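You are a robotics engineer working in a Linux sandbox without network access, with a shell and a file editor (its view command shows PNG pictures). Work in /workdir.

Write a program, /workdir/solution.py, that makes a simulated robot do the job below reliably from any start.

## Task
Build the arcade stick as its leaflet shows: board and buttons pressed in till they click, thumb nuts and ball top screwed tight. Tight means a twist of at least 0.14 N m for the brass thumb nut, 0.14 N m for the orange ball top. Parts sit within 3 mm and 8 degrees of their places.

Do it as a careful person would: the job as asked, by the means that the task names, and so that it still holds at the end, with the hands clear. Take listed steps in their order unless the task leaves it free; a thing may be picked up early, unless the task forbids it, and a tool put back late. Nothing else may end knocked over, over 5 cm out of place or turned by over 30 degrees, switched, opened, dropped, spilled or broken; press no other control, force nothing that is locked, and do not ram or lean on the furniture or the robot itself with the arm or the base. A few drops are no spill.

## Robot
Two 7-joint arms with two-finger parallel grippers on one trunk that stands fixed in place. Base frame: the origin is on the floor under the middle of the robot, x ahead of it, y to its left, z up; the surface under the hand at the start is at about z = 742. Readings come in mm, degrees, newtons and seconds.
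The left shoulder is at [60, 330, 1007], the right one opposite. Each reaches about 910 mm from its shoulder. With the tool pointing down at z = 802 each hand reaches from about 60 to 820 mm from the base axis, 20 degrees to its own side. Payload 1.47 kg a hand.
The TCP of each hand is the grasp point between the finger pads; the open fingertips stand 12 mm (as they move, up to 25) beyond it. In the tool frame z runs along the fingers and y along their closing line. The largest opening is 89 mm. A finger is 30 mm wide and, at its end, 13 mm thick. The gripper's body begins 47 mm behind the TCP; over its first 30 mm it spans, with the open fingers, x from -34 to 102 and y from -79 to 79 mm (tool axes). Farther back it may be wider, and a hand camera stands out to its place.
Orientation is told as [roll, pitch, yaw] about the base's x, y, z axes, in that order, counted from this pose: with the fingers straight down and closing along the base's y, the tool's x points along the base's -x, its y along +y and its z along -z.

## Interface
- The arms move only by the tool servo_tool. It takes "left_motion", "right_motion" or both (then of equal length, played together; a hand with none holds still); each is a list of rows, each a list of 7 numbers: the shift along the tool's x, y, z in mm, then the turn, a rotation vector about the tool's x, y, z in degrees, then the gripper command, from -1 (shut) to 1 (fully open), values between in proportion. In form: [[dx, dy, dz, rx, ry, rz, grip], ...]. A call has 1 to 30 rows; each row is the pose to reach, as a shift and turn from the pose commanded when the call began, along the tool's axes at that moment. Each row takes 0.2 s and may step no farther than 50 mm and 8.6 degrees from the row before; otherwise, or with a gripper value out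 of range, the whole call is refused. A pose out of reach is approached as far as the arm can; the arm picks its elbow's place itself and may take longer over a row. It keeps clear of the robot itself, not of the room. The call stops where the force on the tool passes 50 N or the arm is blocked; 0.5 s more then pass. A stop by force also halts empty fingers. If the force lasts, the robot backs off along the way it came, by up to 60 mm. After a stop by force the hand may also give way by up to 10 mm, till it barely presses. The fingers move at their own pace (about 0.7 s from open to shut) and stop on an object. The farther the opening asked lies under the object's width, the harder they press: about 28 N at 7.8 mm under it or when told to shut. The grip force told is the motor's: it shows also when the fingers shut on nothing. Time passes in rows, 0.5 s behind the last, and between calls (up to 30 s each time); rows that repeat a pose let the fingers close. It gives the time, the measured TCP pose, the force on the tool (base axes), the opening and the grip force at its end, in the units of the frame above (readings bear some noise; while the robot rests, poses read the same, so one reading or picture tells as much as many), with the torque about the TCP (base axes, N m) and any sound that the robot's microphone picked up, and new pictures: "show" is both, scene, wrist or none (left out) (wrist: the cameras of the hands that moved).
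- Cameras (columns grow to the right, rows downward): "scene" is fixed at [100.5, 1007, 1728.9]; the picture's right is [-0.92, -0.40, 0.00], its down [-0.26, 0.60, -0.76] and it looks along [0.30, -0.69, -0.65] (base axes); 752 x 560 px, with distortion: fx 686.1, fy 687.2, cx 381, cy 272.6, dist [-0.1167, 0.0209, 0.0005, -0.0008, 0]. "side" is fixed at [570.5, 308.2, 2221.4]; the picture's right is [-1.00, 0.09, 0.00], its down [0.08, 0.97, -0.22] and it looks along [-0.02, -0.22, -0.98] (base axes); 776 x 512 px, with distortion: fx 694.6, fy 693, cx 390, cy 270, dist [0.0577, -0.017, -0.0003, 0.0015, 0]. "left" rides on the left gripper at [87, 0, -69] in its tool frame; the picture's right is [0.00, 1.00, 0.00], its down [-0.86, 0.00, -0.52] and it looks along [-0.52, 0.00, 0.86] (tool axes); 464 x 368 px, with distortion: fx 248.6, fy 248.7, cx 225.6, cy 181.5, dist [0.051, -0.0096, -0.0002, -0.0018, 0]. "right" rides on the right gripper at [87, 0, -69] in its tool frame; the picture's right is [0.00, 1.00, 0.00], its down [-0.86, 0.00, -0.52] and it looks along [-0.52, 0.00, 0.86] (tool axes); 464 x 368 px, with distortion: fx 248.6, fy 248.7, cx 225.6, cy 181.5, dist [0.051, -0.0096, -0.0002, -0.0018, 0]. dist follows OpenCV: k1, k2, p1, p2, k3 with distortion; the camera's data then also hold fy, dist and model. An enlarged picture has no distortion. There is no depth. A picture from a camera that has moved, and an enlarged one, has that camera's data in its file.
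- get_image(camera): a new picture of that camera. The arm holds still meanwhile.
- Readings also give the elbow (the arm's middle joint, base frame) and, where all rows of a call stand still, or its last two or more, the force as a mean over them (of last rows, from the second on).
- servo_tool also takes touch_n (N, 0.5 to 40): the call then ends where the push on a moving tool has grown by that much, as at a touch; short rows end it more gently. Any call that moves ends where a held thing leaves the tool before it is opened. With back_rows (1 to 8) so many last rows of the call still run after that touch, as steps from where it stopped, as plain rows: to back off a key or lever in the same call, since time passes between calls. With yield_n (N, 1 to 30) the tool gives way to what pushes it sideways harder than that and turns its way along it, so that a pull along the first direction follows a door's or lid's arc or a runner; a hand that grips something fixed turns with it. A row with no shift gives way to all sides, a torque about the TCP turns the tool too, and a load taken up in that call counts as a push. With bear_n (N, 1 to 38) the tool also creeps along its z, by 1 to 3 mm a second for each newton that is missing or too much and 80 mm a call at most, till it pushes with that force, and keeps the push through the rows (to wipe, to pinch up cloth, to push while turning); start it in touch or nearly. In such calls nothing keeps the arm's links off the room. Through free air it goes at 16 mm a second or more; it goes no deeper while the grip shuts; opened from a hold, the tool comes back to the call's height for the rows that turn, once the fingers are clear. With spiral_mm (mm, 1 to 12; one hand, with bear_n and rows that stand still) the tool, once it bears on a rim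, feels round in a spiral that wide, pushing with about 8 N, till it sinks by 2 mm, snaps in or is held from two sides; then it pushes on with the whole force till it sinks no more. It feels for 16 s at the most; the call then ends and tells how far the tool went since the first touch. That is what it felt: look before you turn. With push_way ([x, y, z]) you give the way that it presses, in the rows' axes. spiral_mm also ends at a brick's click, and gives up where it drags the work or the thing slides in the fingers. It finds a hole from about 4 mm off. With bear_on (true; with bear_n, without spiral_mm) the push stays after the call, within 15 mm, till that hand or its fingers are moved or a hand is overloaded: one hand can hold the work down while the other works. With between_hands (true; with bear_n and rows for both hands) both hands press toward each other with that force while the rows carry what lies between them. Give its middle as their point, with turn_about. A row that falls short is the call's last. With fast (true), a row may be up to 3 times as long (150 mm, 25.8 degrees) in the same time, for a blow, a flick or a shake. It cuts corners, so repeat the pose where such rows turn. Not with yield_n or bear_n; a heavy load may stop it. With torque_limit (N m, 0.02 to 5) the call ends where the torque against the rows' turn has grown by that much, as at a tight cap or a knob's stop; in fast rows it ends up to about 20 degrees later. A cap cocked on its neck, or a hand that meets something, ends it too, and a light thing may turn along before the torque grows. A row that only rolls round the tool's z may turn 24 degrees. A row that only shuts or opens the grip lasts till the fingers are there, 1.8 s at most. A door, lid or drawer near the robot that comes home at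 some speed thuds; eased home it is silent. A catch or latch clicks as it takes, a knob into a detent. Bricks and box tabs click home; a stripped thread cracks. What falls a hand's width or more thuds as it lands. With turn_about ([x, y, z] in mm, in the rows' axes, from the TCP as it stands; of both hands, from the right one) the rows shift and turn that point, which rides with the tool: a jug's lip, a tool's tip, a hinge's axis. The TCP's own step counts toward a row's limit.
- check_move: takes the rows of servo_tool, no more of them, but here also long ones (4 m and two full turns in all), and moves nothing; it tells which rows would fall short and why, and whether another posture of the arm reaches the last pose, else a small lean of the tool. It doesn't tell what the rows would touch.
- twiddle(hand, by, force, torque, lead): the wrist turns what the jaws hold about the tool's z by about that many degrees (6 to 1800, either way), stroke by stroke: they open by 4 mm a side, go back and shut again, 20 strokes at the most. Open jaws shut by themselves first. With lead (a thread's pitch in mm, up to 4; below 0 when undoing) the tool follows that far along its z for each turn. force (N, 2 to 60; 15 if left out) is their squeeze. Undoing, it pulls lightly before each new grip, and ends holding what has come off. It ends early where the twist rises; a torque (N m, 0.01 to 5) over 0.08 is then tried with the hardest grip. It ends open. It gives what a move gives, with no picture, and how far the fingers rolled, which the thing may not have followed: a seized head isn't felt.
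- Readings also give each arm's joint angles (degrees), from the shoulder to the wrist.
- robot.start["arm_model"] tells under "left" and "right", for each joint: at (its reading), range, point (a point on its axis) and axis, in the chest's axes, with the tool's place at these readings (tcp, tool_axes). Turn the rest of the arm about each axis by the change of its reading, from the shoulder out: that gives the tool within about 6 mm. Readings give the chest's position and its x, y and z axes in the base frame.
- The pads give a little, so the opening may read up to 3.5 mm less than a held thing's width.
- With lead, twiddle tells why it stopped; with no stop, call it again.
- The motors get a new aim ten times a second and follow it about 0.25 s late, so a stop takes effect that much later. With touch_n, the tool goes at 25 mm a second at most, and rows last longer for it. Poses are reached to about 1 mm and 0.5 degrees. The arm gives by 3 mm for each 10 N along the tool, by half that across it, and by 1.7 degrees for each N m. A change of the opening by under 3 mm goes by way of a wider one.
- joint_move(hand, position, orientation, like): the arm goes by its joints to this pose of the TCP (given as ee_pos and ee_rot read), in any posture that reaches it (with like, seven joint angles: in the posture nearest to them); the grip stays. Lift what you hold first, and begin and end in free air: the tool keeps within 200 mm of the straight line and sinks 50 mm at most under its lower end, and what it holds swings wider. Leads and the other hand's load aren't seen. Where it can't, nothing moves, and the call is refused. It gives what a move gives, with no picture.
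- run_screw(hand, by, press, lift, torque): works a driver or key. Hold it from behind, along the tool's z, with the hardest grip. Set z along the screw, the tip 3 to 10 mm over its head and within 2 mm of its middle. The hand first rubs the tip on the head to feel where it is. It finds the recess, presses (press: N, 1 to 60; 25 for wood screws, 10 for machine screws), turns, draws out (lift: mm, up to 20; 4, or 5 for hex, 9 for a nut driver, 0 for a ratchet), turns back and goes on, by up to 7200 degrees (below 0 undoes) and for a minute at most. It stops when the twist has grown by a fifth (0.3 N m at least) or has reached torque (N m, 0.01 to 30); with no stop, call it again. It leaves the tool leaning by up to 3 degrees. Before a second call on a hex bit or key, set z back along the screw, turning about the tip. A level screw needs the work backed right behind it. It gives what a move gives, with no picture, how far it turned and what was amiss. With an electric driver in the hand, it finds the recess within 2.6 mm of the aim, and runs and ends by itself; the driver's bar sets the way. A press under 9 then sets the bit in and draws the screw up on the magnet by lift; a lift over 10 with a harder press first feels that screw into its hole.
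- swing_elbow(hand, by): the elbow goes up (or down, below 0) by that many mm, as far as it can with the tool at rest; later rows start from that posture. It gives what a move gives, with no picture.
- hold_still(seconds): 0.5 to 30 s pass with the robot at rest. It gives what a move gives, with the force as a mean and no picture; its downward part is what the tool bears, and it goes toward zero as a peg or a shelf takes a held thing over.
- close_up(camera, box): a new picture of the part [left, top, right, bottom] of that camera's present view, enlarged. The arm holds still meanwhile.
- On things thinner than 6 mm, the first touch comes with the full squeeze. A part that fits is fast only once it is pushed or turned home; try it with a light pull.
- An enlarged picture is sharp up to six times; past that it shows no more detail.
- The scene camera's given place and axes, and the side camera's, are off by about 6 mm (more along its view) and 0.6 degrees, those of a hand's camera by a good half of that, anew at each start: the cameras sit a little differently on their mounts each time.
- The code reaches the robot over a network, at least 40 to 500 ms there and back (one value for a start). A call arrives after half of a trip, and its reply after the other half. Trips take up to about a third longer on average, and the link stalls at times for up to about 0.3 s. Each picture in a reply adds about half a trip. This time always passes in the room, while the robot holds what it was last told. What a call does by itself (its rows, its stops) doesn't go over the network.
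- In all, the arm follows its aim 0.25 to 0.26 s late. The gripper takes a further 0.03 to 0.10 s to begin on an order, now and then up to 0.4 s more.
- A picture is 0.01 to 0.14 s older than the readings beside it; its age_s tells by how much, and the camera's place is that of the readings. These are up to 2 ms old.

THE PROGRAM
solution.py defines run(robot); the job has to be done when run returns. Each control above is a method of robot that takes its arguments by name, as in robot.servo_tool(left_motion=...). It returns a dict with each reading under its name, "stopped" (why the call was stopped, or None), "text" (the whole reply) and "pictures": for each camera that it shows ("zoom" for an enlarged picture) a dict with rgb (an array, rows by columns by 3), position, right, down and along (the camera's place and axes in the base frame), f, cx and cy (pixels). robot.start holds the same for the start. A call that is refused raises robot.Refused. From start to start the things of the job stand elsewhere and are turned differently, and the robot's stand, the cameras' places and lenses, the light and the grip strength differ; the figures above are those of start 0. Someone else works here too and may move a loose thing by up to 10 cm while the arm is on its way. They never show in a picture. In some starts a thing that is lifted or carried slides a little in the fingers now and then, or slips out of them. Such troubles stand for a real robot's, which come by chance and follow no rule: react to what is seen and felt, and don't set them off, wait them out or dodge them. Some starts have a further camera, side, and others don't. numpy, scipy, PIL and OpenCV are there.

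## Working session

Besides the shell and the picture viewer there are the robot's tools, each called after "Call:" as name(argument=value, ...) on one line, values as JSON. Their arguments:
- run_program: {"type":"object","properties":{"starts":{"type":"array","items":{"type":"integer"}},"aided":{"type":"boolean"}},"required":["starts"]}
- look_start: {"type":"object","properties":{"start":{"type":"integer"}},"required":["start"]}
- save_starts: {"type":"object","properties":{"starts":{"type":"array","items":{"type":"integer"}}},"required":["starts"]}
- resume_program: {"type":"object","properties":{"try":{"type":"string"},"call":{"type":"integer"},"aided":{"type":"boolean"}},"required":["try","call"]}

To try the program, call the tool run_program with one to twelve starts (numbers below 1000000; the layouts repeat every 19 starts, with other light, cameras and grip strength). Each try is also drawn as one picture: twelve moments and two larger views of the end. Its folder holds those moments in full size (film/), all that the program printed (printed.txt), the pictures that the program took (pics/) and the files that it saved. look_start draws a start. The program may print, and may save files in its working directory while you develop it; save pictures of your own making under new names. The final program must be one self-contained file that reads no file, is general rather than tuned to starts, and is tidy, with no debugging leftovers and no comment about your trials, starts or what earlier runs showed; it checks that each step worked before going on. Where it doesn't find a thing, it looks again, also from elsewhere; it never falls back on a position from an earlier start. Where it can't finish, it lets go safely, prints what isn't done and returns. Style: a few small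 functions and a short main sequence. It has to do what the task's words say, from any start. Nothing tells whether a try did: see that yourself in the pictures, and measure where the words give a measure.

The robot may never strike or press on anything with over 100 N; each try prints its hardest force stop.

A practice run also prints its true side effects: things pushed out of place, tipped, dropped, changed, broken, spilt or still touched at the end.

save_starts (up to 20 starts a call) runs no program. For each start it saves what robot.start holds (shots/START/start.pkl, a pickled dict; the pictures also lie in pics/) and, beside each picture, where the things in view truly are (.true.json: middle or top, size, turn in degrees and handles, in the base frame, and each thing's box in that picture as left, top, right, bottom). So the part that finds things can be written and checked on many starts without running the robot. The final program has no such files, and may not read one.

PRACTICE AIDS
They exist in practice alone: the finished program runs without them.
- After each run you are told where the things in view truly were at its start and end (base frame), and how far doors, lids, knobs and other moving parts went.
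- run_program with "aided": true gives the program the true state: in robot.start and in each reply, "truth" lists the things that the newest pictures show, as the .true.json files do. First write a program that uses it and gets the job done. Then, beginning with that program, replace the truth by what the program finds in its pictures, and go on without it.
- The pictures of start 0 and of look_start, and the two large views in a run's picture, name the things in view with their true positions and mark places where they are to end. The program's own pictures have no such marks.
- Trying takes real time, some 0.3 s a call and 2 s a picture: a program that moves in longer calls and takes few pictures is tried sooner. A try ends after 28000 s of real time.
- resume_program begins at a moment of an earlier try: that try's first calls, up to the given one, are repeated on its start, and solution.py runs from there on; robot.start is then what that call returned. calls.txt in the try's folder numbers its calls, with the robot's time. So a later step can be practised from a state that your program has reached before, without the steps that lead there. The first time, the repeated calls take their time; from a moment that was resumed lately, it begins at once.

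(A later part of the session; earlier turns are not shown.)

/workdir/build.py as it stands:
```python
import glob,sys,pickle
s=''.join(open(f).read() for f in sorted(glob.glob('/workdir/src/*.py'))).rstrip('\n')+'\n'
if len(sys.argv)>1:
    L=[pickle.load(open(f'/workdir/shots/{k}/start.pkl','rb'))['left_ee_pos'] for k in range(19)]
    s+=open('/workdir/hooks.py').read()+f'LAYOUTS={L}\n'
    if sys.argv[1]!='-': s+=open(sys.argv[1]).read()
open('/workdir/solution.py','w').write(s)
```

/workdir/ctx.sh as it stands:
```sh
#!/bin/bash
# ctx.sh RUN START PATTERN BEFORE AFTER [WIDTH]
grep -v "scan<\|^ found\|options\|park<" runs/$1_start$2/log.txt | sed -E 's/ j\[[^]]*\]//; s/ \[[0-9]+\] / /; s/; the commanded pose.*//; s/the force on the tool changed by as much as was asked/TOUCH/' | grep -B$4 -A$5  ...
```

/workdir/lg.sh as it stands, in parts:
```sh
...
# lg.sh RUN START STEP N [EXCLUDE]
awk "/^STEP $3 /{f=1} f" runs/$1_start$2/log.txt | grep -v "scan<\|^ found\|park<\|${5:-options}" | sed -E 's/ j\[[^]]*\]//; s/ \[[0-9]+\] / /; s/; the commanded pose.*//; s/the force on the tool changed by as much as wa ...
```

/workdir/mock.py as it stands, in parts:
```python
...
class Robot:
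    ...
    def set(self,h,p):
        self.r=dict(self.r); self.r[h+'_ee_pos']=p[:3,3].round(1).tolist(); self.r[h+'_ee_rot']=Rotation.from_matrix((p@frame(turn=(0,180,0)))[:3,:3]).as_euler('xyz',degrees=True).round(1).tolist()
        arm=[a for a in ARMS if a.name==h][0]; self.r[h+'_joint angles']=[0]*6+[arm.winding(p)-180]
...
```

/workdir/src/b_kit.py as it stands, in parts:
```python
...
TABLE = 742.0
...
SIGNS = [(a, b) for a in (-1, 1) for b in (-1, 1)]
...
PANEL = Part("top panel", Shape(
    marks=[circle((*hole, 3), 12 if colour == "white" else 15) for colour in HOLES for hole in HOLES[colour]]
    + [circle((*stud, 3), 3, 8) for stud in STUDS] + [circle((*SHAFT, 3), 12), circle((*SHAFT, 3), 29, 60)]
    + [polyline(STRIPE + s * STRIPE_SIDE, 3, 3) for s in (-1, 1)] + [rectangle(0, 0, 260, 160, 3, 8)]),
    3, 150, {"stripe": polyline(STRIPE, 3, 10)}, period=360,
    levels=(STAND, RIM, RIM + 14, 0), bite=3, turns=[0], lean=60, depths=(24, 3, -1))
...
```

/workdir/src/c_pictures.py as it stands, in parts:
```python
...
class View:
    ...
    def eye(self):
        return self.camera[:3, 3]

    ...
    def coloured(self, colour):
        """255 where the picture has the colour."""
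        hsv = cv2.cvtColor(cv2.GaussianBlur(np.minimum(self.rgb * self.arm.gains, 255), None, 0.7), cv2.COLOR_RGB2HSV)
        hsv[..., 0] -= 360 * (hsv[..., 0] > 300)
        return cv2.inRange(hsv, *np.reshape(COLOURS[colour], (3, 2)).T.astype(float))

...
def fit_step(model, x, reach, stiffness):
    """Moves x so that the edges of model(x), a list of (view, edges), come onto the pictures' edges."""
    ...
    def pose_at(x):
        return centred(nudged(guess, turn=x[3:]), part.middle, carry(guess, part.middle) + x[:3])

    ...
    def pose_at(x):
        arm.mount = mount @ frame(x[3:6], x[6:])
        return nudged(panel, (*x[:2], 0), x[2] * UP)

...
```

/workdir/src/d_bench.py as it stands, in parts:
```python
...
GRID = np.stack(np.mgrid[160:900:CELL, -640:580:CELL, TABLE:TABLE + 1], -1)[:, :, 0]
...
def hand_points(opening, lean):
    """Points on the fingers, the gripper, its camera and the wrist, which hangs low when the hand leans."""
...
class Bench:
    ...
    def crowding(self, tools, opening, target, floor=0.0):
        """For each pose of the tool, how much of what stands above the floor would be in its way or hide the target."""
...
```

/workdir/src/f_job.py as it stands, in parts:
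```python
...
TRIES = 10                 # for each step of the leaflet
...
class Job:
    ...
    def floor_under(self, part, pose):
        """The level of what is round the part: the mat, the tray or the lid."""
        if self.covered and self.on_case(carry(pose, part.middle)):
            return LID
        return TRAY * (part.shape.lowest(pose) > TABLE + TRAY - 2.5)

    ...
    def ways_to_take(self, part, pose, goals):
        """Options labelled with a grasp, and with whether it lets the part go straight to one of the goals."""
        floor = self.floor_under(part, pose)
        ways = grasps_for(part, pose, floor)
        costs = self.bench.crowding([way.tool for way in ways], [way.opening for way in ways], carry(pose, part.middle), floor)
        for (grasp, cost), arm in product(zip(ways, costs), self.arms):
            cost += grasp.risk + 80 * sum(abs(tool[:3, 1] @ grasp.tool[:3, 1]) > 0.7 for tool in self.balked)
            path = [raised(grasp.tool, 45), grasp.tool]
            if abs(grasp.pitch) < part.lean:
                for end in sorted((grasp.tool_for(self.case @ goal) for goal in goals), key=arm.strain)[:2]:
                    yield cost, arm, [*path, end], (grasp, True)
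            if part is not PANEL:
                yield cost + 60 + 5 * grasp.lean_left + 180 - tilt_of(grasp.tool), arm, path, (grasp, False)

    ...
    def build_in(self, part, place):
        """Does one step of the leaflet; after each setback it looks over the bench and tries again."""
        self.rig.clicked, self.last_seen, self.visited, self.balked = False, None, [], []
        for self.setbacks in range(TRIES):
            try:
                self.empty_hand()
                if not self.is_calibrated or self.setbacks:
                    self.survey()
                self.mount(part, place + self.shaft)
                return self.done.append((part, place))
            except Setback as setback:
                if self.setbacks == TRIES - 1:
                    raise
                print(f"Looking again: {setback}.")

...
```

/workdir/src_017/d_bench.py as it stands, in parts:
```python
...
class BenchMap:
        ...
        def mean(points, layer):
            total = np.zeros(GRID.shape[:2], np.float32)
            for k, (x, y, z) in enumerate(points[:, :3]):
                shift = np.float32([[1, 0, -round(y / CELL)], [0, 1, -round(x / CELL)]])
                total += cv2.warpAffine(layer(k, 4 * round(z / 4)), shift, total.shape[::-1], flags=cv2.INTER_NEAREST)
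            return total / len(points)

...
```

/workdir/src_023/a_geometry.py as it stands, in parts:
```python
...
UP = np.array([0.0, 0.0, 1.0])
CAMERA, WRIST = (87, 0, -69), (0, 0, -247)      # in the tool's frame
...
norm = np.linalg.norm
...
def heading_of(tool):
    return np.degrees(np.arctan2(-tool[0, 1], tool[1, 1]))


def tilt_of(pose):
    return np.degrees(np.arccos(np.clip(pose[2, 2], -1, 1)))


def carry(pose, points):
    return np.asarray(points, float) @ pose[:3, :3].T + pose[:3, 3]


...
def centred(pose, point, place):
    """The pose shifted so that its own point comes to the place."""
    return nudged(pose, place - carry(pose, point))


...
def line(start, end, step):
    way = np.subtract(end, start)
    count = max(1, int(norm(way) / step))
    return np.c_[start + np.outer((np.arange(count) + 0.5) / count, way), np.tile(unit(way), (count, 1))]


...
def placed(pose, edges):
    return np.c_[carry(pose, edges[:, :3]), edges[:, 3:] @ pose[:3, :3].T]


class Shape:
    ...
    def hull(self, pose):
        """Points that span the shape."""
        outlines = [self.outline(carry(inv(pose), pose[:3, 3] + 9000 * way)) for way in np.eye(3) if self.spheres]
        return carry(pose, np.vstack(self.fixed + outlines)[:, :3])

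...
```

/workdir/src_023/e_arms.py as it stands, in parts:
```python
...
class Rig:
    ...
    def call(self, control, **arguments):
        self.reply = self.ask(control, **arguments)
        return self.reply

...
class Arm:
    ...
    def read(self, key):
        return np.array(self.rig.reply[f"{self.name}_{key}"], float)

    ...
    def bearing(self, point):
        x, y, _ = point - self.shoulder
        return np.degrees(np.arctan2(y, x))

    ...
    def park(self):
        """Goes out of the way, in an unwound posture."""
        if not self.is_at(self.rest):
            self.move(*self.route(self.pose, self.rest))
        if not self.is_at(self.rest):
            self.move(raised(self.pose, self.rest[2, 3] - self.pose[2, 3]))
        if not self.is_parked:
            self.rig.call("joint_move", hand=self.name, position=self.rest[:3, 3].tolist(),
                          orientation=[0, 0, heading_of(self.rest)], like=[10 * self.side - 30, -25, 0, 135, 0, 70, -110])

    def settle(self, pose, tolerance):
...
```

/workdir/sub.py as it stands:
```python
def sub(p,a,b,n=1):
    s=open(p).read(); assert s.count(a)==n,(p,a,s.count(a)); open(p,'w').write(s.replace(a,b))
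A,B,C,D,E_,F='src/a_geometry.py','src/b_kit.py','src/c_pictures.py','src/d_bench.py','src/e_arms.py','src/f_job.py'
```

```bash
cd /workdir && sed -n '116,135p;176,204p;244,386p' runs/026_start10/log.txt | grep -v "scan<\|park<" | sed -E 's/ j\[[^]]*\]//; s/ \[[0-9]+\] / /; s/; the commanded pose.*//; s/the force on the tool changed by as much as was asked/TOUCH/; s/<go_to_best//; s/<mount//g' | cut -c1-175
```

```text
STEP 1 thumb nut [-118.   68.   53.] t278 cpu 53
   options views_of [(0, 'l', 0, 0), (0, 'l', 15, 0), (0, 'l', 30, 0), (0, 'l', 45, 0)]
    t286 l travel [518.7, 320.6, 872.9] [0.1, 0.0, 75.2] F[-0.4, 0.5, 0.2] o88.9 
   options views_of [(0, 'l', 0, 0), (0, 'l', 15, 0), (0, 'l', 135, 0), (0, 'l', 150, 0)]
    t290 l travel [543.7, 326.5, 873.2] [-0.1, -0.1, 134.7] F[0.2, 0.0, -0.3] o88.9 
  k010_id_thumb q 0.93 [523.69, 345.85, 742.0] yaw -0.0 tilt 0.0 moved [-0.31, -0.15, -0.0]
   options advance [(55, 'l', 15, 0, True), (55, 'l', 15, 0, True), (55, 'r', 15, 0, True), (55, 'r', 15, 0, True)]
    t295 l travel [531.2, 344.8, 815.9] [0.1, 0.3, 165.1] F[-0.6, -0.6, 0.7] o88.9 
    t296 l work_fingers<take<advance [531.1, 344.7, 816.0] [0.1, 0.3, 165.1] F[-0.6, 0.4, 0.7] o35.1 
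  k011_take_thumb q 0.90 [523.3, 345.83, 742.0] yaw -0.0 tilt 0.0 moved [-0.39, -0.02, 0.0]
    t298 l settle<take<advance [531.2, 343.0, 785.0] [0.3, -0.1, 165.1] F[-0.1, -0.4, -0.7] o35.1 
    t300 l lower<take<advance [531.2, 343.4, 769.7] [0.3, -0.1, 165.1] F[0.3, -1.1, 0.5] o35.1 
    t301 l work_fingers<take<advance [531.1, 343.4, 769.6] [0.3, -0.1, 165.1] F[0.3, 0.4, 0.3] o22.1 
    t303 l take<advance [531.2, 343.2, 800.7] [0.3, -0.1, 165.1] F[0.1, 0.5, 0.1] o22.1 
  k012_check_grasp_thumb q 0.85 [522.78, 345.42, 773.1] yaw 165.0 tilt 0.0 moved [-0.61, -0.21, -0.0]
      free q 1.00 [522.38, 345.03, 772.87] yaw 165.0 tilt 2.4 moved [-1.01, -0.61, -0.23]
   options insert [(0, 'l', -92, 2), (0, 'l', -77, 2), (0, 'l', -62, 2), (0, 'l', -47, 2)]
    t307 l travel [417.9, 6.5, 890.4] [-1.5, -0.3, 80.8] F[-1.2, -1.6, 0.0] o0.0 heard: thud | stopped in row 18 (left hand): the held thing left the tool
SETBACK the left hand didn't get there: stopped in row 18 (left hand): the held thing left the tool
STEP 1 thumb nut [-118.   68.   53.] t393 cpu 96
   options views_of [(0, 'l', 0, 0), (0, 'l', 15, 0), (0, 'l', 30, 0), (0, 'l', 45, 0)]
    t435 l travel [531.5, 318.9, 873.3] [0.1, 0.0, 104.9] F[0.9, -0.2, -0.4] o88.6 
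   options views_of [(0, 'l', 0, 0), (0, 'l', 15, 0), (0, 'l', 30, 0), (0, 'l', 45, 0)]
    t439 l travel [549.4, 341.1, 872.7] [0.3, 0.0, 165.0] F[-0.5, 0.3, 0.1] o88.6 
  k014_id_thumb q 0.37 [547.84, 323.57, 748.68] yaw 179.7 tilt 61.1 moved [24.15, -22.29, 6.68]
SETBACK the thumb nut isn't where it was expected
   options views_of [(0, 'l', 0, 0), (0, 'l', 15, 0), (0, 'l', 30, 0), (0, 'l', 45, 0)]
    t447 l travel [477.9, 125.2, 871.6] [-0.2, -0.2, 134.9] F[-0.5, -1.3, 0.5] o88.6 
   options views_of [(0, 'l', 0, 0), (0, 'l', 15, 0), (0, 'l', 30, 0), (0, 'l', 45, 0)]
    t451 l travel [451.9, 117.5, 872.9] [-0.1, 0.1, 75.0] F[-0.2, -0.2, -0.8] o88.6 
  k015_id_thumb q 0.94 [456.4, 144.01, 757.73] yaw 0.1 tilt 153.0 moved [-1.6, 0.01, 15.73]
   options advance [(471, 'l', 179, 20, False), (471, 'r', 179, 20, False), (525, 'l', 179, 10, False), (525, 'r', 179, 10, False)]
    t458 l travel [459.8, 144.3, 854.2] [-0.2, -19.8, 178.9] F[-1.0, -0.2, -0.5] o88.6 
    t460 l travel [459.3, 143.8, 816.3] [-0.1, -20.3, 178.4] F[0.7, -0.8, 0.9] o88.6 
    t461 l work_fingers<take<advance [459.4, 144.0, 816.4] [0.4, -20.2, 178.3] F[0.2, -0.5, -0.4] o35.8 
  k016_take_thumb q 0.91 [456.25, 143.8, 757.73] yaw 0.7 tilt 153.0 moved [-0.16, -0.21, 0.0]
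    t463 l settle<take<advance [459.3, 143.8, 786.3] [-0.1, -20.2, 178.9] F[0.0, -1.5, 0.6] o35.8 
    t465 l lower<take<advance [460.1, 143.8, 772.5] [-0.1, -20.2, 178.9] F[0.0, -0.4, -0.3] o35.8 
    t466 l work_fingers<take<advance [460.0, 143.8, 772.5] [-0.1, -20.2, 178.9] F[1.0, -0.1, 0.3] o21.7 
    t468 l take<advance [458.9, 143.8, 802.2] [-0.1, -20.2, 178.9] F[0.1, -0.5, -0.1] o21.7 
  k017_check_grasp_thumb q 0.92 [455.38, 143.82, 787.43] yaw -1.3 tilt 153.0 moved [0.24, 0.02, -0.0]
      free q 0.98 [456.89, 143.75, 787.65] yaw -1.4 tilt 149.6 moved [1.74, -0.05, 0.22]
   options set_down [(19, 'l', 90, 65), (21, 'l', 90, 65), (23, 'l', 60, 65), (24, 'l', 60, 65)]
    t471 l travel [454.1, 129.2, 891.8] [1.4, -10.1, 168.3] F[-1.2, -0.8, 1.1] o0.1 stopped in row 7 (left hand): the held thing left the tool
SETBACK the left hand didn't get there: stopped in row 7 (left hand): the held thing left the tool
STEP 1 thumb nut [-118.   68.   53.] t557 cpu 142
   options views_of [(0, 'l', 0, 0), (0, 'l', 15, 0), (0, 'l', 30, 0), (0, 'l', 45, 0)]
    t597 l travel [441.5, 124.2, 877.0] [0.0, 0.0, 44.9] F[-1.6, -0.6, 0.1] o88.7 
   options views_of [(0, 'l', 105, 0), (0, 'l', 120, 0), (0, 'l', 135, 0), (0, 'l', 150, 0)]
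    t601 l travel [466.7, 117.7, 878.8] [-0.1, -0.1, 105.0] F[-0.6, -0.2, -1.2] o88.7 
  k019_id_thumb q 0.31 [457.26, 154.48, 759.9] yaw 89.1 tilt 96.5 moved [0.86, 10.47, 2.17]
SETBACK the thumb nut isn't where it was expected
   options views_of [(0, 'l', 0, 0), (0, 'l', 15, 0), (0, 'l', 30, 0), (0, 'l', 45, 0)]
    t609 l travel [382.7, 33.1, 872.5] [-0.1, 0.3, 89.9] F[0.2, -0.9, -0.1] o88.7 
   options views_of [(0, 'l', 0, 0), (0, 'l', 15, 0), (0, 'l', 30, 0), (0, 'l', 150, 0)]
    t613 l travel [358.3, 45.5, 873.3] [0.1, -0.1, 30.2] F[0.1, -0.2, -0.1] o88.7 
  k020_id_thumb q 0.80 [378.23, 64.87, 752.57] yaw 46.7 tilt 90.0 moved [-3.77, 4.87, 10.57]
   options advance [(344, 'l', 137, 20, False), (344, 'r', 137, 20, False), (356, 'l', 137, 20, False), (356, 'r', 137, 20, False)]
    t626 l travel [390.3, 54.9, 853.9] [0.0, -20.1, 136.8] F[0.2, 0.9, 0.1] o88.7 
    t628 l travel [389.7, 54.3, 816.2] [0.0, -20.1, 136.8] F[-0.2, -0.8, -0.6] o88.7 
    t629 l work_fingers<take<advance [389.7, 54.3, 816.2] [0.0, -20.1, 136.8] F[1.1, -0.6, 0.8] o35.6 
  k021_take_thumb q 0.92 [378.31, 65.25, 752.57] yaw 46.6 tilt 90.0 moved [0.08, 0.38, 0.0]
    t632 l settle<take<advance [389.1, 54.4, 786.1] [0.0, -20.1, 136.8] F[-0.1, -0.3, -0.9] o35.6 
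    t632 l lower<take<advance [389.2, 54.5, 785.7] [0.0, -20.1, 136.8] F[0.2, 0.1, 0.0] o35.6 stopped in row 2 (left hand): TOUCH
   options views_of [(0, 'l', 0, 0), (0, 'l', 15, 0), (0, 'l', 30, 0), (0, 'l', 45, 0)]
    t637 l travel [370.1, 37.2, 877.0] [-0.3, 0.1, 59.8] F[-0.9, -0.8, -0.5] o88.3 
   options views_of [(0, 'l', 0, 0), (0, 'l', 120, 0), (0, 'l', 135, 0), (0, 'l', 150, 0)]
    t641 l travel [395.7, 38.7, 876.8] [-0.1, 0.1, 119.8] F[0.1, -0.1, -0.6] o88.3 
  k022_id_thumb q 0.88 [378.48, 65.13, 752.62] yaw 46.8 tilt 90.1 moved [0.25, 0.27, 0.05]
   options advance [(426, 'l', 137, 20, False), (426, 'r', 137, 20, False), (436, 'l', 137, 20, False), (436, 'r', 137, 20, False)]
    t672 r travel [389.2, 54.8, 854.2] [0.1, -19.9, 136.7] F[0.2, 0.5, 0.2] o88.9 
    t674 r travel [389.3, 54.9, 816.3] [0.1, -19.9, 136.7] F[-0.2, -0.4, -0.5] o88.9 
    t675 r work_fingers<take<advance [389.3, 54.9, 816.3] [0.1, -19.9, 136.7] F[-0.4, 0.4, 1.0] o35.9 
  k023_take_thumb q 0.86 [378.42, 65.42, 752.62] yaw 46.7 tilt 90.1 moved [-0.05, 0.28, 0.0]
    t677 r settle<take<advance [389.7, 54.7, 786.5] [-0.3, -20.3, 136.8] F[0.1, 0.5, 0.5] o35.9 
    t678 r lower<take<advance [390.3, 54.9, 784.8] [-0.2, -20.3, 136.8] F[0.2, -0.4, -0.3] o35.9 stopped in row 2 (right hand): TOUCH
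   options touch [(1, 'l', 105, 0), (1, 'l', 120, 0), (1, 'l', -75, 0), (1, 'l', -60, 0)]
    t683 r travel [384.4, 60.4, 892.8] [-0.6, -4.8, -98.6] F[0.7, 0.2, 0.4] o0.1 
    t686 r travel [382.4, 59.8, 821.9] [-0.1, 0.0, -60.2] F[-0.7, -0.5, 0.3] o0.1 
    t688 r settle<touch<drag [383.2, 60.9, 798.6] [-0.1, 0.0, -59.8] F[0.1, 0.2, -0.2] o0.1 
    t689 r lower<touch<drag [383.4, 61.1, 787.4] [-0.1, 0.0, -59.8] F[-0.8, -0.3, 0.0] o0.1 stopped in row 6 (right hand): TOUCH
    t692 r drag<advance [405.1, 82.9, 786.0] [0.0, 0.0, -59.8] F[1.5, 1.1, 2.6] o0.1 
    t694 r drag<advance [404.7, 82.5, 809.6] [-0.1, 0.0, -59.8] F[0.0, -0.2, -0.6] o0.1 
   options views_of [(0, 'l', 0, 0), (0, 'l', 15, 0), (0, 'l', 30, 0), (0, 'l', 45, 0)]
    t696 r travel [377.9, 100.0, 879.5] [0.2, -0.1, -45.2] F[-1.0, -0.7, -0.3] o88.9 
   options views_of [(0, 'l', 15, 0), (0, 'l', 30, 0), (0, 'l', 45, 0), (0, 'l', 60, 0)]
    t700 r travel [408.4, 106.2, 878.7] [-0.2, -0.1, -104.8] F[-0.2, -0.4, 0.2] o88.9 
  k024_id_thumb q 0.87 [388.87, 76.87, 753.38] yaw 46.8 tilt 89.7 moved [-4.45, -3.11, 0.76]
   options advance [(185, 'l', 137, 20, False), (185, 'r', 137, 20, False), (214, 'l', 137, 20, False), (214, 'r', 137, 20, False)]
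    t706 r travel [394.0, 71.7, 855.6] [0.0, -20.1, 136.6] F[-0.4, -0.2, -0.2] o88.9 
    t707 r travel [395.0, 71.6, 820.0] [-0.1, -20.0, 136.7] F[0.3, -0.1, 0.2] o88.9 
    t708 r work_fingers<take<advance [395.1, 71.6, 820.2] [-0.1, -20.0, 136.7] F[-0.2, 0.5, -0.4] o35.5 
  k025_take_thumb q 0.85 [389.46, 75.97, 753.38] yaw 46.6 tilt 89.7 moved [0.58, -0.9, 0.0]
    t710 r settle<take<advance [395.4, 70.4, 789.7] [0.0, -20.0, 137.1] F[-0.3, 0.8, -0.8] o35.5 
    t712 r lower<take<advance [395.6, 70.4, 784.1] [0.0, -20.0, 137.1] F[0.0, -0.1, 0.0] o35.5 stopped in row 4 (right hand): TOUCH
   options views_of [(0, 'l', 0, 0), (0, 'l', 15, 0), (0, 'l', 30, 0), (0, 'l', 45, 0)]
    t716 r travel [389.7, 95.3, 891.5] [-0.6, -4.8, -110.3] F[-0.2, 0.1, 0.7] o88.5 
    t719 r travel [387.6, 105.1, 880.1] [0.1, -0.4, -75.0] F[-0.5, -0.3, 0.5] o88.5 
   options views_of [(0, 'l', 0, 0), (0, 'l', 15, 0), (0, 'l', 30, 0), (0, 'l', 45, 0)]
    t722 r travel [364.0, 82.7, 879.4] [0.2, 0.2, -14.8] F[-0.5, -0.4, -0.3] o88.5 
  k026_id_thumb q 0.82 [389.07, 76.2, 752.41] yaw 46.4 tilt 89.9 moved [0.2, -0.67, -0.97]
   options advance [(277, 'l', 136, 20, False), (277, 'r', 136, 20, False), (303, 'l', 136, 20, False), (303, 'r', 136, 20, False)]
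    t751 l travel [395.1, 70.8, 818.7] [0.1, -19.8, 136.6] F[0.5, -0.7, 0.1] o88.3 
    t752 l work_fingers<take<advance [395.1, 70.8, 818.8] [0.1, -19.8, 136.6] F[0.2, 0.7, 0.7] o35.7 
  k027_take_thumb q 0.90 [388.3, 76.89, 752.41] yaw 46.3 tilt 89.9 moved [-0.77, 0.69, 0.0]
    t754 l settle<take<advance [393.3, 71.9, 788.9] [0.1, -20.0, 136.2] F[-0.5, 0.0, 0.0] o35.7 
    t756 l lower<take<advance [393.7, 72.1, 783.8] [0.2, -20.0, 136.2] F[-0.9, 1.1, 0.2] o35.7 stopped in row 4 (left hand): TOUCH
   options touch [(1, 'l', 60, 0), (1, 'l', 75, 0), (1, 'l', -120, 0), (1, 'l', -105, 0)]
    t760 l travel [393.4, 71.2, 822.6] [0.0, -0.1, 75.1] F[-0.1, 0.3, -0.9] o0.0 
    t762 l settle<touch<drag [393.1, 72.5, 798.0] [0.1, -0.1, 74.6] F[0.4, 0.1, 0.8] o0.0 
    t764 l lower<touch<drag [393.4, 72.1, 787.7] [0.1, -0.1, 74.7] F[0.0, -0.5, 0.4] o0.0 stopped in row 6 (left hand): TOUCH
    t767 l drag<advance [416.0, 94.6, 788.1] [0.0, -0.1, 74.7] F[-0.6, 1.8, 4.4] o0.0 
    t768 l drag<advance [415.0, 93.6, 811.9] [0.0, -0.1, 74.7] F[0.1, 0.3, -0.3] o0.0 
   options views_of [(0, 'l', 0, 0), (0, 'l', 15, 0), (0, 'l', 30, 0), (0, 'l', 45, 0)]
    t771 l travel [395.6, 62.9, 877.0] [-0.1, -0.1, 60.1] F[0.7, -0.3, 0.0] o88.7 
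   options views_of [(0, 'l', 0, 0), (0, 'l', 120, 0), (0, 'l', 135, 0), (0, 'l', 150, 0)]
    t775 l travel [422.1, 64.2, 876.8] [0.3, -0.2, 120.2] F[0.3, 0.1, 0.3] o88.7 
  k028_id_thumb q 0.89 [402.35, 89.9, 752.52] yaw 45.3 tilt 90.0 moved [-1.57, -1.15, 0.11]
   options advance [(140, 'l', 135, 20, False), (140, 'r', 135, 20, False), (143, 'l', 135, 20, False), (143, 'r', 135, 20, False)]
    t779 l travel [413.8, 79.4, 817.2] [-0.1, -20.0, 135.1] F[-0.1, 0.5, -0.3] o88.7 
    t780 l work_fingers<take<advance [414.2, 79.5, 817.2] [-0.1, -20.0, 135.1] F[-0.4, 0.3, -0.9] o35.6 
  k029_take_thumb q 0.75 [402.02, 89.65, 752.52] yaw 45.3 tilt 90.0 moved [-0.33, -0.25, 0.0]
    t783 l settle<take<advance [413.0, 79.3, 785.7] [0.0, -20.0, 135.6] F[0.0, -1.0, 0.8] o35.6 
    t784 l lower<take<advance [412.1, 78.8, 771.5] [0.0, -20.0, 135.6] F[0.4, -0.2, -0.7] o35.6 
    t786 l work_fingers<take<advance [412.1, 78.8, 771.5] [0.0, -20.0, 135.6] F[-0.4, -0.9, 1.2] o21.2 
    t788 l take<advance [412.4, 78.4, 801.6] [0.0, -20.0, 135.6] F[-0.6, -0.4, -0.8] o21.2 
  k030_check_grasp_thumb q 0.94 [401.49, 88.75, 782.62] yaw 136.1 tilt 90.0 moved [-0.84, -0.51, 0.0]
      free q 0.93 [401.89, 88.44, 782.99] yaw -44.4 tilt 90.7 moved [-0.43, -0.81, 0.37]
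   options set_down [(14, 'l', 90, 65), (18, 'l', 90, 65), (23, 'l', 60, 65), (24, 'l', 75, 65)]
    t793 l travel [416.3, 179.3, 843.2] [-0.9, 65.2, 104.1] F[0.1, 0.2, -0.6] o21.2 
    t795 l travel [415.2, 176.9, 811.2] [0.4, 65.1, 105.2] F[0.2, -0.9, -1.1] o21.2 
    t798 l lower<set_down<advance [414.7, 176.4, 767.3] [0.4, 65.1, 105.2] F[-0.4, -0.6, -0.2] o21.2 
    t799 l work_fingers<let_go<release<set_do [414.7, 176.4, 767.3] [0.4, 65.1, 105.2] F[0.7, 0.3, -0.5] o31.7 
    t801 l let_go<release<set_down [414.9, 176.4, 792.2] [0.4, 65.1, 105.2] F[0.3, 0.6, -0.1] o31.7 
   options views_of [(0, 'l', 0, 0), (0, 'l', 15, 0), (0, 'l', 30, 0), (0, 'l', 45, 0)]
    t806 l travel [406.0, 135.3, 881.3] [0.2, -0.1, 60.3] F[0.1, 0.2, -0.3] o88.2 
   options views_of [(0, 'l', 0, 0), (0, 'l', 120, 0), (0, 'l', 135, 0), (0, 'l', 150, 0)]
    t809 l travel [434.1, 135.1, 881.7] [0.0, -0.1, 119.7] F[-0.2, 0.6, -0.7] o88.2 
  k031_id_thumb q 0.92 [419.46, 159.18, 742.0] yaw 104.8 tilt 0.0 moved [0.33, 0.37, -8.68]
   options advance [(0, 'l', 105, 0, True), (0, 'l', 105, 0, True), (0, 'r', 105, 0, True), (0, 'r', 105, 0, True)]
    t815 l travel [419.4, 159.1, 815.2] [0.0, -0.1, 119.7] F[-0.3, 0.2, 0.1] o88.2 
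    t816 l work_fingers<take<advance [419.3, 159.2, 815.1] [0.0, -0.1, 119.7] F[0.4, -0.4, 0.1] o35.2 
  k032_take_thumb q 0.92 [419.28, 159.24, 742.0] yaw 104.8 tilt 0.0 moved [-0.18, 0.06, 0.0]
    t818 l settle<take<advance [419.7, 159.0, 784.9] [0.2, 0.3, 120.2] F[-0.6, 0.1, 0.3] o35.2 
    t820 l lower<take<advance [420.1, 158.7, 771.6] [0.2, 0.3, 120.2] F[0.6, 0.1, 1.0] o35.2 
    t821 l work_fingers<take<advance [420.1, 158.7, 771.6] [0.2, 0.3, 120.2] F[-0.2, 0.2, 0.2] o22.0 
    t823 l take<advance [419.8, 159.4, 801.4] [0.2, 0.3, 120.2] F[0.0, -0.5, -0.4] o22.0 
  k033_check_grasp_thumb q 0.93 [419.15, 160.12, 771.8] yaw 119.8 tilt 0.0 moved [0.17, 0.17, -0.0]
      free q 0.93 [419.54, 159.66, 772.21] yaw 119.8 tilt 1.2 moved [0.56, -0.28, 0.41]
   options insert [(0, 'l', -91, 0), (0, 'l', -76, 0), (0, 'l', -61, 0), (0, 'l', -46, 0)]
    t827 l travel [394.4, -73.1, 851.2] [0.0, 0.3, 88.3] F[0.8, 0.5, 0.0] o22.0 
  k034_follow_case_top q 0.87 [323.49, -187.17, 792.0] yaw -91.9 tilt 0.0 moved [0.07, 0.29, -0.0] in case [-0.3, 0.1, 50.0]
  k035_check_grasp_thumb q 0.86 [394.29, -72.2, 821.6] yaw 87.9 tilt 0.2 moved [-0.03, -0.05, -0.0] in case [-117.2, 67.0, 79.6]
      free q 0.90 [394.23, -72.36, 821.68] yaw 87.9 tilt 0.4 moved [-0.09, -0.21, 0.08]
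    t828 l settle<insert<insert [395.5, -72.5, 841.6] [0.1, 0.2, 88.8] F[0.2, -0.2, -0.8] o22.0 
    t830 l lower<feel_in [395.7, -72.7, 836.7] [0.1, 0.2, 88.8] F[-0.7, 1.0, -0.2] o22.0 stopped in row 4 (left hand): TOUCH
    t831 l lower<feel_in [394.8, -72.2, 828.0] [0.2, 0.2, 88.8] F[-1.7, 0.0, 1.6] o21.5 
    t832 l work_fingers<let_go<release<insert [395.5, -72.6, 828.0] [0.2, 0.3, 88.8] F[1.1, 1.3, 0.0] o31.6 
    t834 l let_go<release<insert [396.2, -72.2, 852.7] [0.2, 0.3, 88.8] F[-1.2, -0.5, -0.4] o32.1 
  k036_follow_case_top q 0.88 [323.22, -187.01, 792.0] yaw -91.9 tilt 0.0 moved [-0.27, 0.16, 0.0] in case [-0.2, -0.3, 50.0]
   options views_of [(0, 'l', 0, 0), (0, 'l', 15, 0), (0, 'l', 30, 0), (0, 'l', 45, 0)]
    t837 l travel [381.9, -96.0, 929.2] [0.2, -0.3, 59.9] F[-0.8, -0.4, 0.4] o88.8 
   options views_of [(0, 'l', 0, 0), (0, 'l', 120, 0), (0, 'l', 135, 0), (0, 'l', 150, 0)]
    t841 l travel [368.4, -72.4, 930.0] [-0.2, 0.1, -0.2] F[0.7, 0.1, 0.5] o88.8 
  k037_id_thumb q 0.94 [395.05, -70.94, 799.23] yaw 88.1 tilt 0.0 moved [-0.24, 0.5, 0.23] in case [-118.4, 68.0, 57.2]
DONE thumb nut case [323.22, -187.01, 742.0] yaw -91.9 tilt 0.0
STEP 2 thumb nut [-118.  -68.   53.] t841 cpu 166
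   options views_of [(0, 'l', 0, 0), (0, 'l', 15, 0), (0, 'l', 30, 0), (0, 'l', 45, 0)]
    t845 l travel [337.8, 28.0, 878.0] [0.0, -0.1, 45.1] F[-0.4, 0.1, -1.0] o88.8 
   options views_of [(0, 'l', 105, 0), (0, 'l', 120, 0), (0, 'l', 135, 0), (0, 'l', 150, 0)]
    t849 l travel [363.5, 22.6, 876.9] [0.2, -0.1, 105.0] F[-0.4, -0.7, -0.6] o88.8 
  k038_id_thumb q 0.25 [359.64, 39.38, 755.61] yaw -174.8 tilt 94.7 moved [3.64, -2.62, 2.88]
SETBACK the thumb nut isn't where it was expected
   options views_of [(0, 'l', 0, 0), (0, 'l', 15, 0), (0, 'l', 30, 0), (0, 'l', 45, 0)]
    t858 l travel [314.6, 23.1, 876.9] [0.0, 0.1, 90.1] F[-0.3, -1.1, -0.4] o88.8 
   options views_of [(0, 'l', 0, 0), (0, 'l', 15, 0), (0, 'l', 30, 0), (0, 'l', 150, 0)]
    t861 l travel [292.1, 36.2, 878.2] [-0.2, -0.1, 29.9] F[0.5, 0.8, -0.4] o88.8 
  k039_id_thumb q 0.40 [294.42, 69.84, 756.22] yaw 87.9 tilt 65.1 moved [-19.58, 25.84, 3.49]
SETBACK the thumb nut isn't where it was expected
   options views_of [(0, 'l', 0, 0), (0, 'l', 15, 0), (0, 'l', 30, 0), (0, 'l', 45, 0)]
    t871 l travel [320.8, 164.2, 877.8] [0.2, -0.1, 60.0] F[0.3, 0.7, -0.2] o88.8 
   options views_of [(0, 'l', 0, 0), (0, 'l', 120, 0), (0, 'l', 135, 0), (0, 'l', 150, 0)]
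    t874 l travel [348.5, 165.2, 877.8] [-0.1, -0.1, 119.8] F[-0.5, -0.1, -0.3] o88.8 
  k040_id_thumb q 0.27 [313.61, 177.87, 760.16] yaw -12.4 tilt 81.3 moved [-20.39, -16.13, 7.42]
SETBACK the thumb nut isn't where it was expected
```

```bash
cd /workdir && cp -r src src_026 && awk 'length>120{print FILENAME":"FNR": "length": "$0}' src/*.py; cat sub.py
```

```text
src/b_kit.py:76: 126:     + [line((27.6 * a, 27.6 * b, 0), (27.6 * a, 27.6 * b, 21), 3) for a, b in SIGNS], cores=[(0, 0, 52, 52, 21, 41)], step=3),
src/b_kit.py:84: 122:     match=0.5, grips=[(0, 37.6), (90, 62), (180, 37.6), (270, 62)], band=1, bite=4, turns=[0], depths=(6, 3, -2), crown=2)
src/c_pictures.py:78: 132:         return sum(cv2.remap(strength[way], pixels[:, ways == way], None, cv2.INTER_LINEAR).sum(1) for way in set(ways)) / len(ways)
src/c_pictures.py:145: 121:         x, quality = fit_step(lambda x: [(view, placed(pose_at(x), edges)) for view, edges in seen], x, reach, stiffness)
src/c_pictures.py:174: 123:     return poses + [centred(way, part.middle, middle + lift * UP) for way in ways for lift in (0, part.depths[0]) if floor]
src/d_bench.py:33: 121:         self.steepness = [np.uint8(255 * ((view.eye[2] - TABLE) / norm(GRID - view.eye, axis=2)) ** 3) for view in views]
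src/d_bench.py:88: 124:         mat, wood = ([cv2.morphologyEx(view.coloured(colour), cv2.MORPH_OPEN, np.ones((size, size))) for view in self.views]
src/d_bench.py:106: 122:     half = [(x, y + out, tip - back) for x in np.arange(-15, 16, 5) for out, back in [(0, 0), (6, 0), (13, 10), (28, 34)]]
src/d_bench.py:118: 124:         self.heights, self.emptied, self.stands = np.full(SIZE, 300, np.float32), np.zeros(SIZE, bool), np.zeros(SIZE, bool)
src/d_bench.py:157: 121:         points = np.array([carry(tool, hand_points(width, 180 - tilt_of(tool))) for tool, width in zip(tools, openings)])
src/e_arms.py:98: 125:         turn = self.side * (windings[1] - windings[0]) + self.bearing(carry(goal, WRIST)) - self.bearing(carry(start, WRIST))
src/e_arms.py:151: 122:                           orientation=[0, 0, heading_of(self.rest)], like=[10 * self.side - 30, -25, 0, 135, 0, 70, -110])
src/f_job.py:87: 126:     return norm(offset[:2, 3]) < (8 if part is PANEL else 2.8) and offset[2, 3] < slack and tilt_of(offset) < 8 and not turned
src/f_job.py:140: 127:             repeats = sum(other is arm and norm((poses[0] - pose)[:3] * (1, 1, 1, 0.03)) < 0.6 for other, pose in self.visited)
src/f_job.py:284: 127:         costs = self.bench.crowding([way.tool for way in ways], [way.opening for way in ways], carry(pose, part.middle), floor)
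src/f_job.py:320: 121:         floor, top = self.floor_under(part, pose), np.r_[carry(pose, part.middle)[:2], part.shape.hull(pose)[:, 2].max()]
def sub(p,a,b,n=1):
    s=open(p).read(); assert s.count(a)==n,(p,a,s.count(a)); open(p,'w').write(s.replace(a,b))
A,B,C,D,E_,F='src/a_geometry.py','src/b_kit.py','src/c_pictures.py','src/d_bench.py','src/e_arms.py','src/f_job.py'
```

```bash
cd /workdir && sed -n '279,325p' runs/026_start1/log.txt | grep -v "scan<\|park<" | sed -E 's/ j\[[^]]*\]//; s/ \[[0-9]+\] / /; s/; the commanded pose.*//; s/the force on the tool changed by as much as was asked/TOUCH/; s/<go_to_best//; s/<mount//g' | cut -c1-175; echo ....;  ./ctx.sh 026 0 "has moved" 8 3 175 2
```

```text
STEP 0 top panel [ 0.  0. 50.] t756 cpu 228
   options views_of [(0, 'l', 0, 0), (0, 'l', 15, 0), (0, 'l', 30, 0), (0, 'l', 45, 0)]
    t797 l travel [245.1, 26.3, 982.1] [0.0, 0.0, 60.0] F[0.0, 1.1, -0.2] o88.5 
   options views_of [(0, 'l', 0, 0), (0, 'l', 120, 0), (0, 'l', 150, 0), (0, 'l', 165, 0)]
    t802 l travel [380.0, 103.4, 979.5] [0.2, 0.0, 180.0] F[0.1, 0.2, 0.1] o88.5 
  k018_id_top q 0.12 [266.14, 76.2, 764.23] yaw -50.0 tilt 6.8 moved [-25.32, -26.02, 2.23]
SETBACK the top panel isn't where it was expected
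   options views_of [(0, 'l', 0, 0), (0, 'l', 15, 0), (0, 'l', 30, 0), (0, 'l', 45, 0)]
    t826 l travel [362.1, 110.0, 980.3] [-0.1, 0.1, -165.2] F[0.2, 0.3, -0.8] o88.5 
   options views_of [(0, 'l', 0, 0), (0, 'l', 15, 0), (0, 'l', 30, 0), (0, 'l', 45, 0)]
    t832 l travel [274.8, 2.4, 981.2] [0.1, 0.0, 90.2] F[0.4, 0.2, 0.4] o88.5 
  k019_id_top q 0.89 [278.26, 90.63, 762.0] yaw -36.4 tilt 0.0 moved [0.26, 0.63, -0.0]
   options advance [(46, 'l', 109, 45, True), (46, 'r', 109, 45, True), (53, 'l', -71, 45, True), (53, 'r', -71, 45, True)]
    check left_ left hand would fall short: row 5 (row 5: the arm would meet the robot's body; short by 5.0 mm and 2.0 degrees; another posture of the arm reaches the last pos
    t844 l travel [279.0, 86.1, 827.5] [-0.1, 44.8, 108.9] F[-0.1, 0.5, -0.3] o88.5 
    t845 l work_fingers<take<advance [278.8, 86.1, 827.6] [-0.2, 44.8, 108.9] F[-0.4, -0.5, 0.0] o47.7 
  k020_take_top q 0.84 [278.4, 90.92, 762.0] yaw -36.4 tilt 0.0 moved [0.14, 0.29, -0.0]
    t848 l settle<take<advance [278.2, 86.3, 795.9] [-0.1, 44.8, 108.9] F[1.2, -0.4, 0.4] o47.7 
    t850 l lower<take<advance [278.3, 86.5, 783.1] [-0.2, 44.8, 108.9] F[0.5, 1.1, -0.8] o47.7 
    t852 l work_fingers<take<advance [277.6, 86.3, 784.6] [0.4, 45.2, 109.2] F[-0.1, 0.6, 3.4] o35.2 
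    t854 l take<advance [278.3, 86.0, 813.0] [0.4, 45.0, 109.1] F[0.0, 0.2, -0.6] o35.2 
  k021_check_grasp_top q 0.90 [278.03, 90.82, 790.41] yaw -38.0 tilt 0.2 moved [-1.06, 0.13, 0.0]
      free q 0.92 [278.07, 90.88, 790.39] yaw -38.0 tilt 0.2 moved [-1.01, 0.19, -0.02]
   options insert [(0, 'l', 53, 45)]
    t859 l travel [336.3, -186.1, 853.1] [0.2, 45.1, 53.7] F[0.6, 0.3, -0.2] o35.2 
  k022_check_grasp_top q 0.87 [340.3, -183.15, 830.49] yaw -93.2 tilt 0.0 moved [0.1, 0.05, -0.0] in case [-0.8, -1.3, 88.5]
      free q 0.87 [340.27, -183.16, 830.47] yaw -93.2 tilt 0.1 moved [0.07, 0.03, -0.01]
    t861 l settle<insert<insert [338.1, -187.5, 843.1] [0.2, 45.1, 53.2] F[-0.3, -1.0, -1.7] o35.2 
    t862 l settle<insert<insert [337.3, -186.5, 843.1] [0.2, 45.1, 53.2] F[-0.9, 0.6, -1.0] o35.2 
    t863 l settle<insert<insert [338.8, -186.9, 842.2] [0.2, 45.1, 53.7] F[-0.4, -1.0, -2.0] o35.2 
    t865 l settle<insert<insert [337.1, -186.7, 842.0] [0.2, 45.1, 53.6] F[0.0, 0.1, -1.1] o35.2 
    t866 l settle<insert<insert [337.7, -187.8, 840.4] [0.2, 45.2, 53.1] F[0.4, -0.6, -1.2] o35.2 
    t869 l lower<feel_in [337.9, -187.0, 814.7] [0.5, 45.3, 53.3] F[-0.2, -0.6, 2.0] o35.2 
    t870 l work_fingers<let_go<release<insert [337.9, -187.0, 813.8] [0.5, 45.3, 53.3] F[1.1, -0.5, -0.1] o45.3 
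    t872 l let_go<release<insert [338.3, -188.1, 839.1] [0.5, 45.3, 53.3] F[-0.8, -0.3, 0.7] o45.3 
   options views_of [(0, 'l', 90, 0), (0, 'l', 105, 0), (0, 'l', 120, 0), (0, 'l', 135, 0)]
    t885 r travel [282.4, -123.1, 1003.1] [0.0, -0.1, -44.8] F[0.3, -0.6, -0.7] o89.0 
   options views_of [(0, 'l', 90, 0), (0, 'l', 105, 0), (0, 'l', 120, 0), (0, 'l', 135, 0)]
    t889 r travel [359.6, -104.8, 1008.3] [-0.3, -0.3, -104.7] F[-0.4, 0.0, 0.7] o89.0 
  k023_id_top q 0.87 [341.55, -184.17, 792.0] yaw -93.7 tilt 0.0 moved [0.04, -0.1, 0.0] in case [0.1, 0.0, 50.0]
DONE top panel case [341.55, -184.17, 742.0] yaw -93.7 tilt 0.0
SETBACK the test is over
....
  k004_id_case q 0.67 [375.33, -162.64, 742.0] yaw -89.7 tilt 0.0 moved [-0.67, -0.64, -0.0]
STEP 0 lever unit [-80.  -4.   7.] t198 cpu 49
    t242 l travel<go_to_best [495.2, -87.6, 932.5] [-0.2, 0.3, 45.0] F[0.8, 0.5, -0.3] o88.5 
    t247 l travel<go_to_best [532.9, -95.2, 930.0] [-0.1, -0.1, 105.2] F[0.5, -0.5, 0.6] o88.5 
  k005_id_lever q 0.68 [523.29, -56.64, 742.0] yaw 0.4 tilt 0.0 moved [-0.71, -0.64, -0.0]
    t252 l travel<go_to_best [525.6, -56.3, 832.6] [0.2, 0.0, 90.3] F[0.1, -0.4, 0.3] o88.5 
    t253 l work_fingers<take<advance<mount [525.7, -56.3, 832.7] [0.2, 0.0, 90.3] F[-0.6, -1.2, 0.1] o69.8 
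  k006_take_lever q 0.10 [531.32, -52.29, 742.0] yaw 0.1 tilt 0.0 moved [8.03, 4.35, 0.0]
SETBACK the lever unit has moved
STEP 0 lever unit [-80.  -4.   7.] t356 cpu 98
    t393 r travel<go_to_best [498.4, -85.0, 932.6] [-0.2, -0.1, -96.8] F[0.8, -0.8, 0.1] o88.5 
    t395 r travel<go_to_best [515.0, -14.7, 921.9] [0.4, 0.2, -75.2] F[-1.3, 0.5, 0.9] o88.5 
--
  k017_id_lever q 0.41 [574.79, 12.5, 769.83] yaw -23.5 tilt 90.6 moved [43.15, 40.2, 27.83]
    t797 r travel<go_to_best [581.2, 9.4, 909.6] [0.3, -0.2, -119.9] F[0.1, -0.5, -0.4] o88.6 
    t803 r travel<go_to_best [517.7, -10.2, 910.5] [0.2, -0.1, -15.2] F[0.1, 0.6, -0.2] o88.6 
  k018_id_lever q 0.51 [574.78, 12.8, 770.92] yaw -23.5 tilt 90.4 moved [-0.02, 0.3, 1.09]
    t826 l travel<go_to_best [558.2, -26.6, 854.7] [0.3, -20.0, 66.4] F[-0.5, -0.5, -0.1] o88.8 
    t828 l travel<go_to_best [558.1, -25.5, 822.3] [-0.4, -20.0, 66.7] F[-0.4, 0.4, 0.9] o88.8 
    t829 l work_fingers<take<advance<mount [558.0, -25.5, 822.2] [-0.3, -20.0, 66.7] F[-0.4, 0.7, 0.4] o70.0 
  k019_take_lever q 0.27 [574.19, 12.5, 770.92] yaw -23.6 tilt 90.4 moved [-0.59, -0.3, -0.0]
SETBACK the lever unit has moved
STEP 0 lever unit [-80.  -4.   7.] t934 cpu 298
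    t979 l travel<go_to_best [521.1, -45.1, 917.8] [-0.1, -0.1, 29.9] F[-0.5, -0.1, 0.2] o88.9 
    t983 l travel<go_to_best [557.9, -67.9, 917.9] [0.1, 0.0, 89.9] F[0.8, 0.2, 0.0] o88.9 
```

```bash
cd /workdir && cat > ed11.py <<'EOF'
exec(open('sub.py').read())
sub(B,'''    + [line((27.6 * a, 27.6 * b, 0), (27.6 * a, 27.6 * b, 21), 3) for a, b in SIGNS], cores=[(0, 0, 52, 52, 21, 41)], step=3),
''','''    + [line((27.6 * a, 27.6 * b, 0), (27.6 * a, 27.6 * b, 21), 3) for a, b in SIGNS],
    cores=[(0, 0, 52, 52, 21, 41)], step=3),
''')
sub(B,'''    match=0.5, grips=[(0, 37.6), (90, 62), (180, 37.6), (270, 62)], band=1, bite=4, turns=[0], depths=(6, 3, -2), crown=2)
''','''    match=0.5, grips=[(0, 37.6), (90, 62), (180, 37.6), (270, 62)], band=1, bite=4, turns=[0],
    depths=(6, 3, -2), crown=2)
''')
sub(C,'''        return sum(cv2.remap(strength[way], pixels[:, ways == way], None, cv2.INTER_LINEAR).sum(1) for way in set(ways)) / len(ways)
''','''        samples = [cv2.remap(strength[way], pixels[:, ways == way], None, cv2.INTER_LINEAR) for way in set(ways)]
        return np.hstack(samples).mean(1)
''')
sub(C,'''        x, quality = fit_step(lambda x: [(view, placed(pose_at(x), edges)) for view, edges in seen], x, reach, stiffness)
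''','''        x, quality = fit_step(lambda x: [(view, placed(pose_at(x), edges)) for view, edges in seen],
                              x, reach, stiffness)
''')
sub(C,'''    return poses + [centred(way, part.middle, middle + lift * UP) for way in ways for lift in (0, part.depths[0]) if floor]
''','''    lifts = (0, part.depths[0]) if floor else ()
    return poses + [centred(way, part.middle, middle + lift * UP) for way, lift in product(ways, lifts)]
''')
sub(D,'''        self.steepness = [np.uint8(255 * ((view.eye[2] - TABLE) / norm(GRID - view.eye, axis=2)) ** 3) for view in views]
''','''        self.steepness = [np.uint8(255 * ((view.eye[2] - TABLE) / norm(GRID - view.eye, axis=2)) ** 3)
                          for view in views]
''')
sub(D,'''        mat, wood = ([cv2.morphologyEx(view.coloured(colour), cv2.MORPH_OPEN, np.ones((size, size))) for view in self.views]
                     for colour, size in [("mat", 3), ("wood", 7)])
''','''        mat, wood = ([cv2.morphologyEx(view.coloured(colour), cv2.MORPH_OPEN, np.ones((size, size)))
                      for view in self.views] for colour, size in [("mat", 3), ("wood", 7)])
''')
sub(D,'''    half = [(x, y + out, tip - back) for x in np.arange(-15, 16, 5) for out, back in [(0, 0), (6, 0), (13, 10), (28, 34)]]
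''','''    half = [(x, y + out, tip - back) for x in range(-15, 16, 5) for out, back in [(0, 0), (6, 0), (13, 10), (28, 34)]]
''')
sub(D,'''        self.heights, self.emptied, self.stands = np.full(SIZE, 300, np.float32), np.zeros(SIZE, bool), np.zeros(SIZE, bool)
''','''        self.heights = np.full(SIZE, 300, np.float32)
        self.emptied, self.stands = np.zeros(SIZE, bool), np.zeros(SIZE, bool)
''')
sub(D,'''        points = np.array([carry(tool, hand_points(width, 180 - tilt_of(tool))) for tool, width in zip(tools, openings)])
''','''        points = np.array([carry(tool, hand_points(gap, 180 - tilt_of(tool))) for tool, gap in zip(tools, openings)])
''')
sub(E_,'''        turn = self.side * (windings[1] - windings[0]) + self.bearing(carry(goal, WRIST)) - self.bearing(carry(start, WRIST))
''','''        swing = self.bearing(carry(goal, WRIST)) - self.bearing(carry(start, WRIST))
        turn = self.side * (windings[1] - windings[0]) + swing
''')
sub(E_,'''            self.rig.call("joint_move", hand=self.name, position=self.rest[:3, 3].tolist(),
                          orientation=[0, 0, heading_of(self.rest)], like=[10 * self.side - 30, -25, 0, 135, 0, 70, -110])
''','''            posture = [10 * self.side - 30, -25, 0, 135, 0, 70, -110]
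            self.rig.call("joint_move", hand=self.name, position=self.rest[:3, 3].tolist(),
                          orientation=[0, 0, heading_of(self.rest)], like=posture)
''')
sub(F,'''    return norm(offset[:2, 3]) < (8 if part is PANEL else 2.8) and offset[2, 3] < slack and tilt_of(offset) < 8 and not turned
''','''    play = 8 if part is PANEL else 2.8
    return norm(offset[:2, 3]) < play and offset[2, 3] < slack and tilt_of(offset) < 8 and not turned
''')
sub(F,'''            repeats = sum(other is arm and norm((poses[0] - pose)[:3] * (1, 1, 1, 0.03)) < 0.6 for other, pose in self.visited)
''','''            repeats = sum(norm((poses[0] - pose)[:3] * (1, 1, 1, 0.03)) < 0.6
                          for other, pose in self.visited if other is arm)
''')
sub(F,'''        costs = self.bench.crowding([way.tool for way in ways], [way.opening for way in ways], carry(pose, part.middle), floor)
''','''        tools, openings = [way.tool for way in ways], [way.opening for way in ways]
        costs = self.bench.crowding(tools, openings, carry(pose, part.middle), floor)
''')
sub(F,'''        floor, top = self.floor_under(part, pose), np.r_[carry(pose, part.middle)[:2], part.shape.hull(pose)[:, 2].max()]
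''','''        floor = self.floor_under(part, pose)
        top = np.r_[carry(pose, part.middle)[:2], part.shape.hull(pose)[:, 2].max()]
''')
sub(F,'''        self.rig.clicked, self.last_seen, self.visited, self.balked = False, None, [], []
        for self.setbacks in range(TRIES):
            try:
''','''        self.rig.clicked, self.setbacks, self.last_seen, self.visited, self.balked = False, 0, None, [], []
        while True:
            try:
''')
sub(F,'''                if self.setbacks == TRIES - 1:
                    raise
''','''                self.setbacks += 1
                if self.setbacks == TRIES:
                    raise
''')
EOF
python3 ed11.py && awk 'length>120{print FILENAME":"FNR}' src/*.py; python3 build.py - && (time OMP_NUM_THREADS=1 OPENBLAS_NUM_THREADS=1 timeout 500 python3 mock.py 3 | tail -3); grep -c Traceback /tmp/m/log.txt; grep -c DONE /tmp/m/log.txt
```

```text
The arcade stick is built.
0
20
real	1m28.330s
user	1m27.359s
sys	0m8.572s
```

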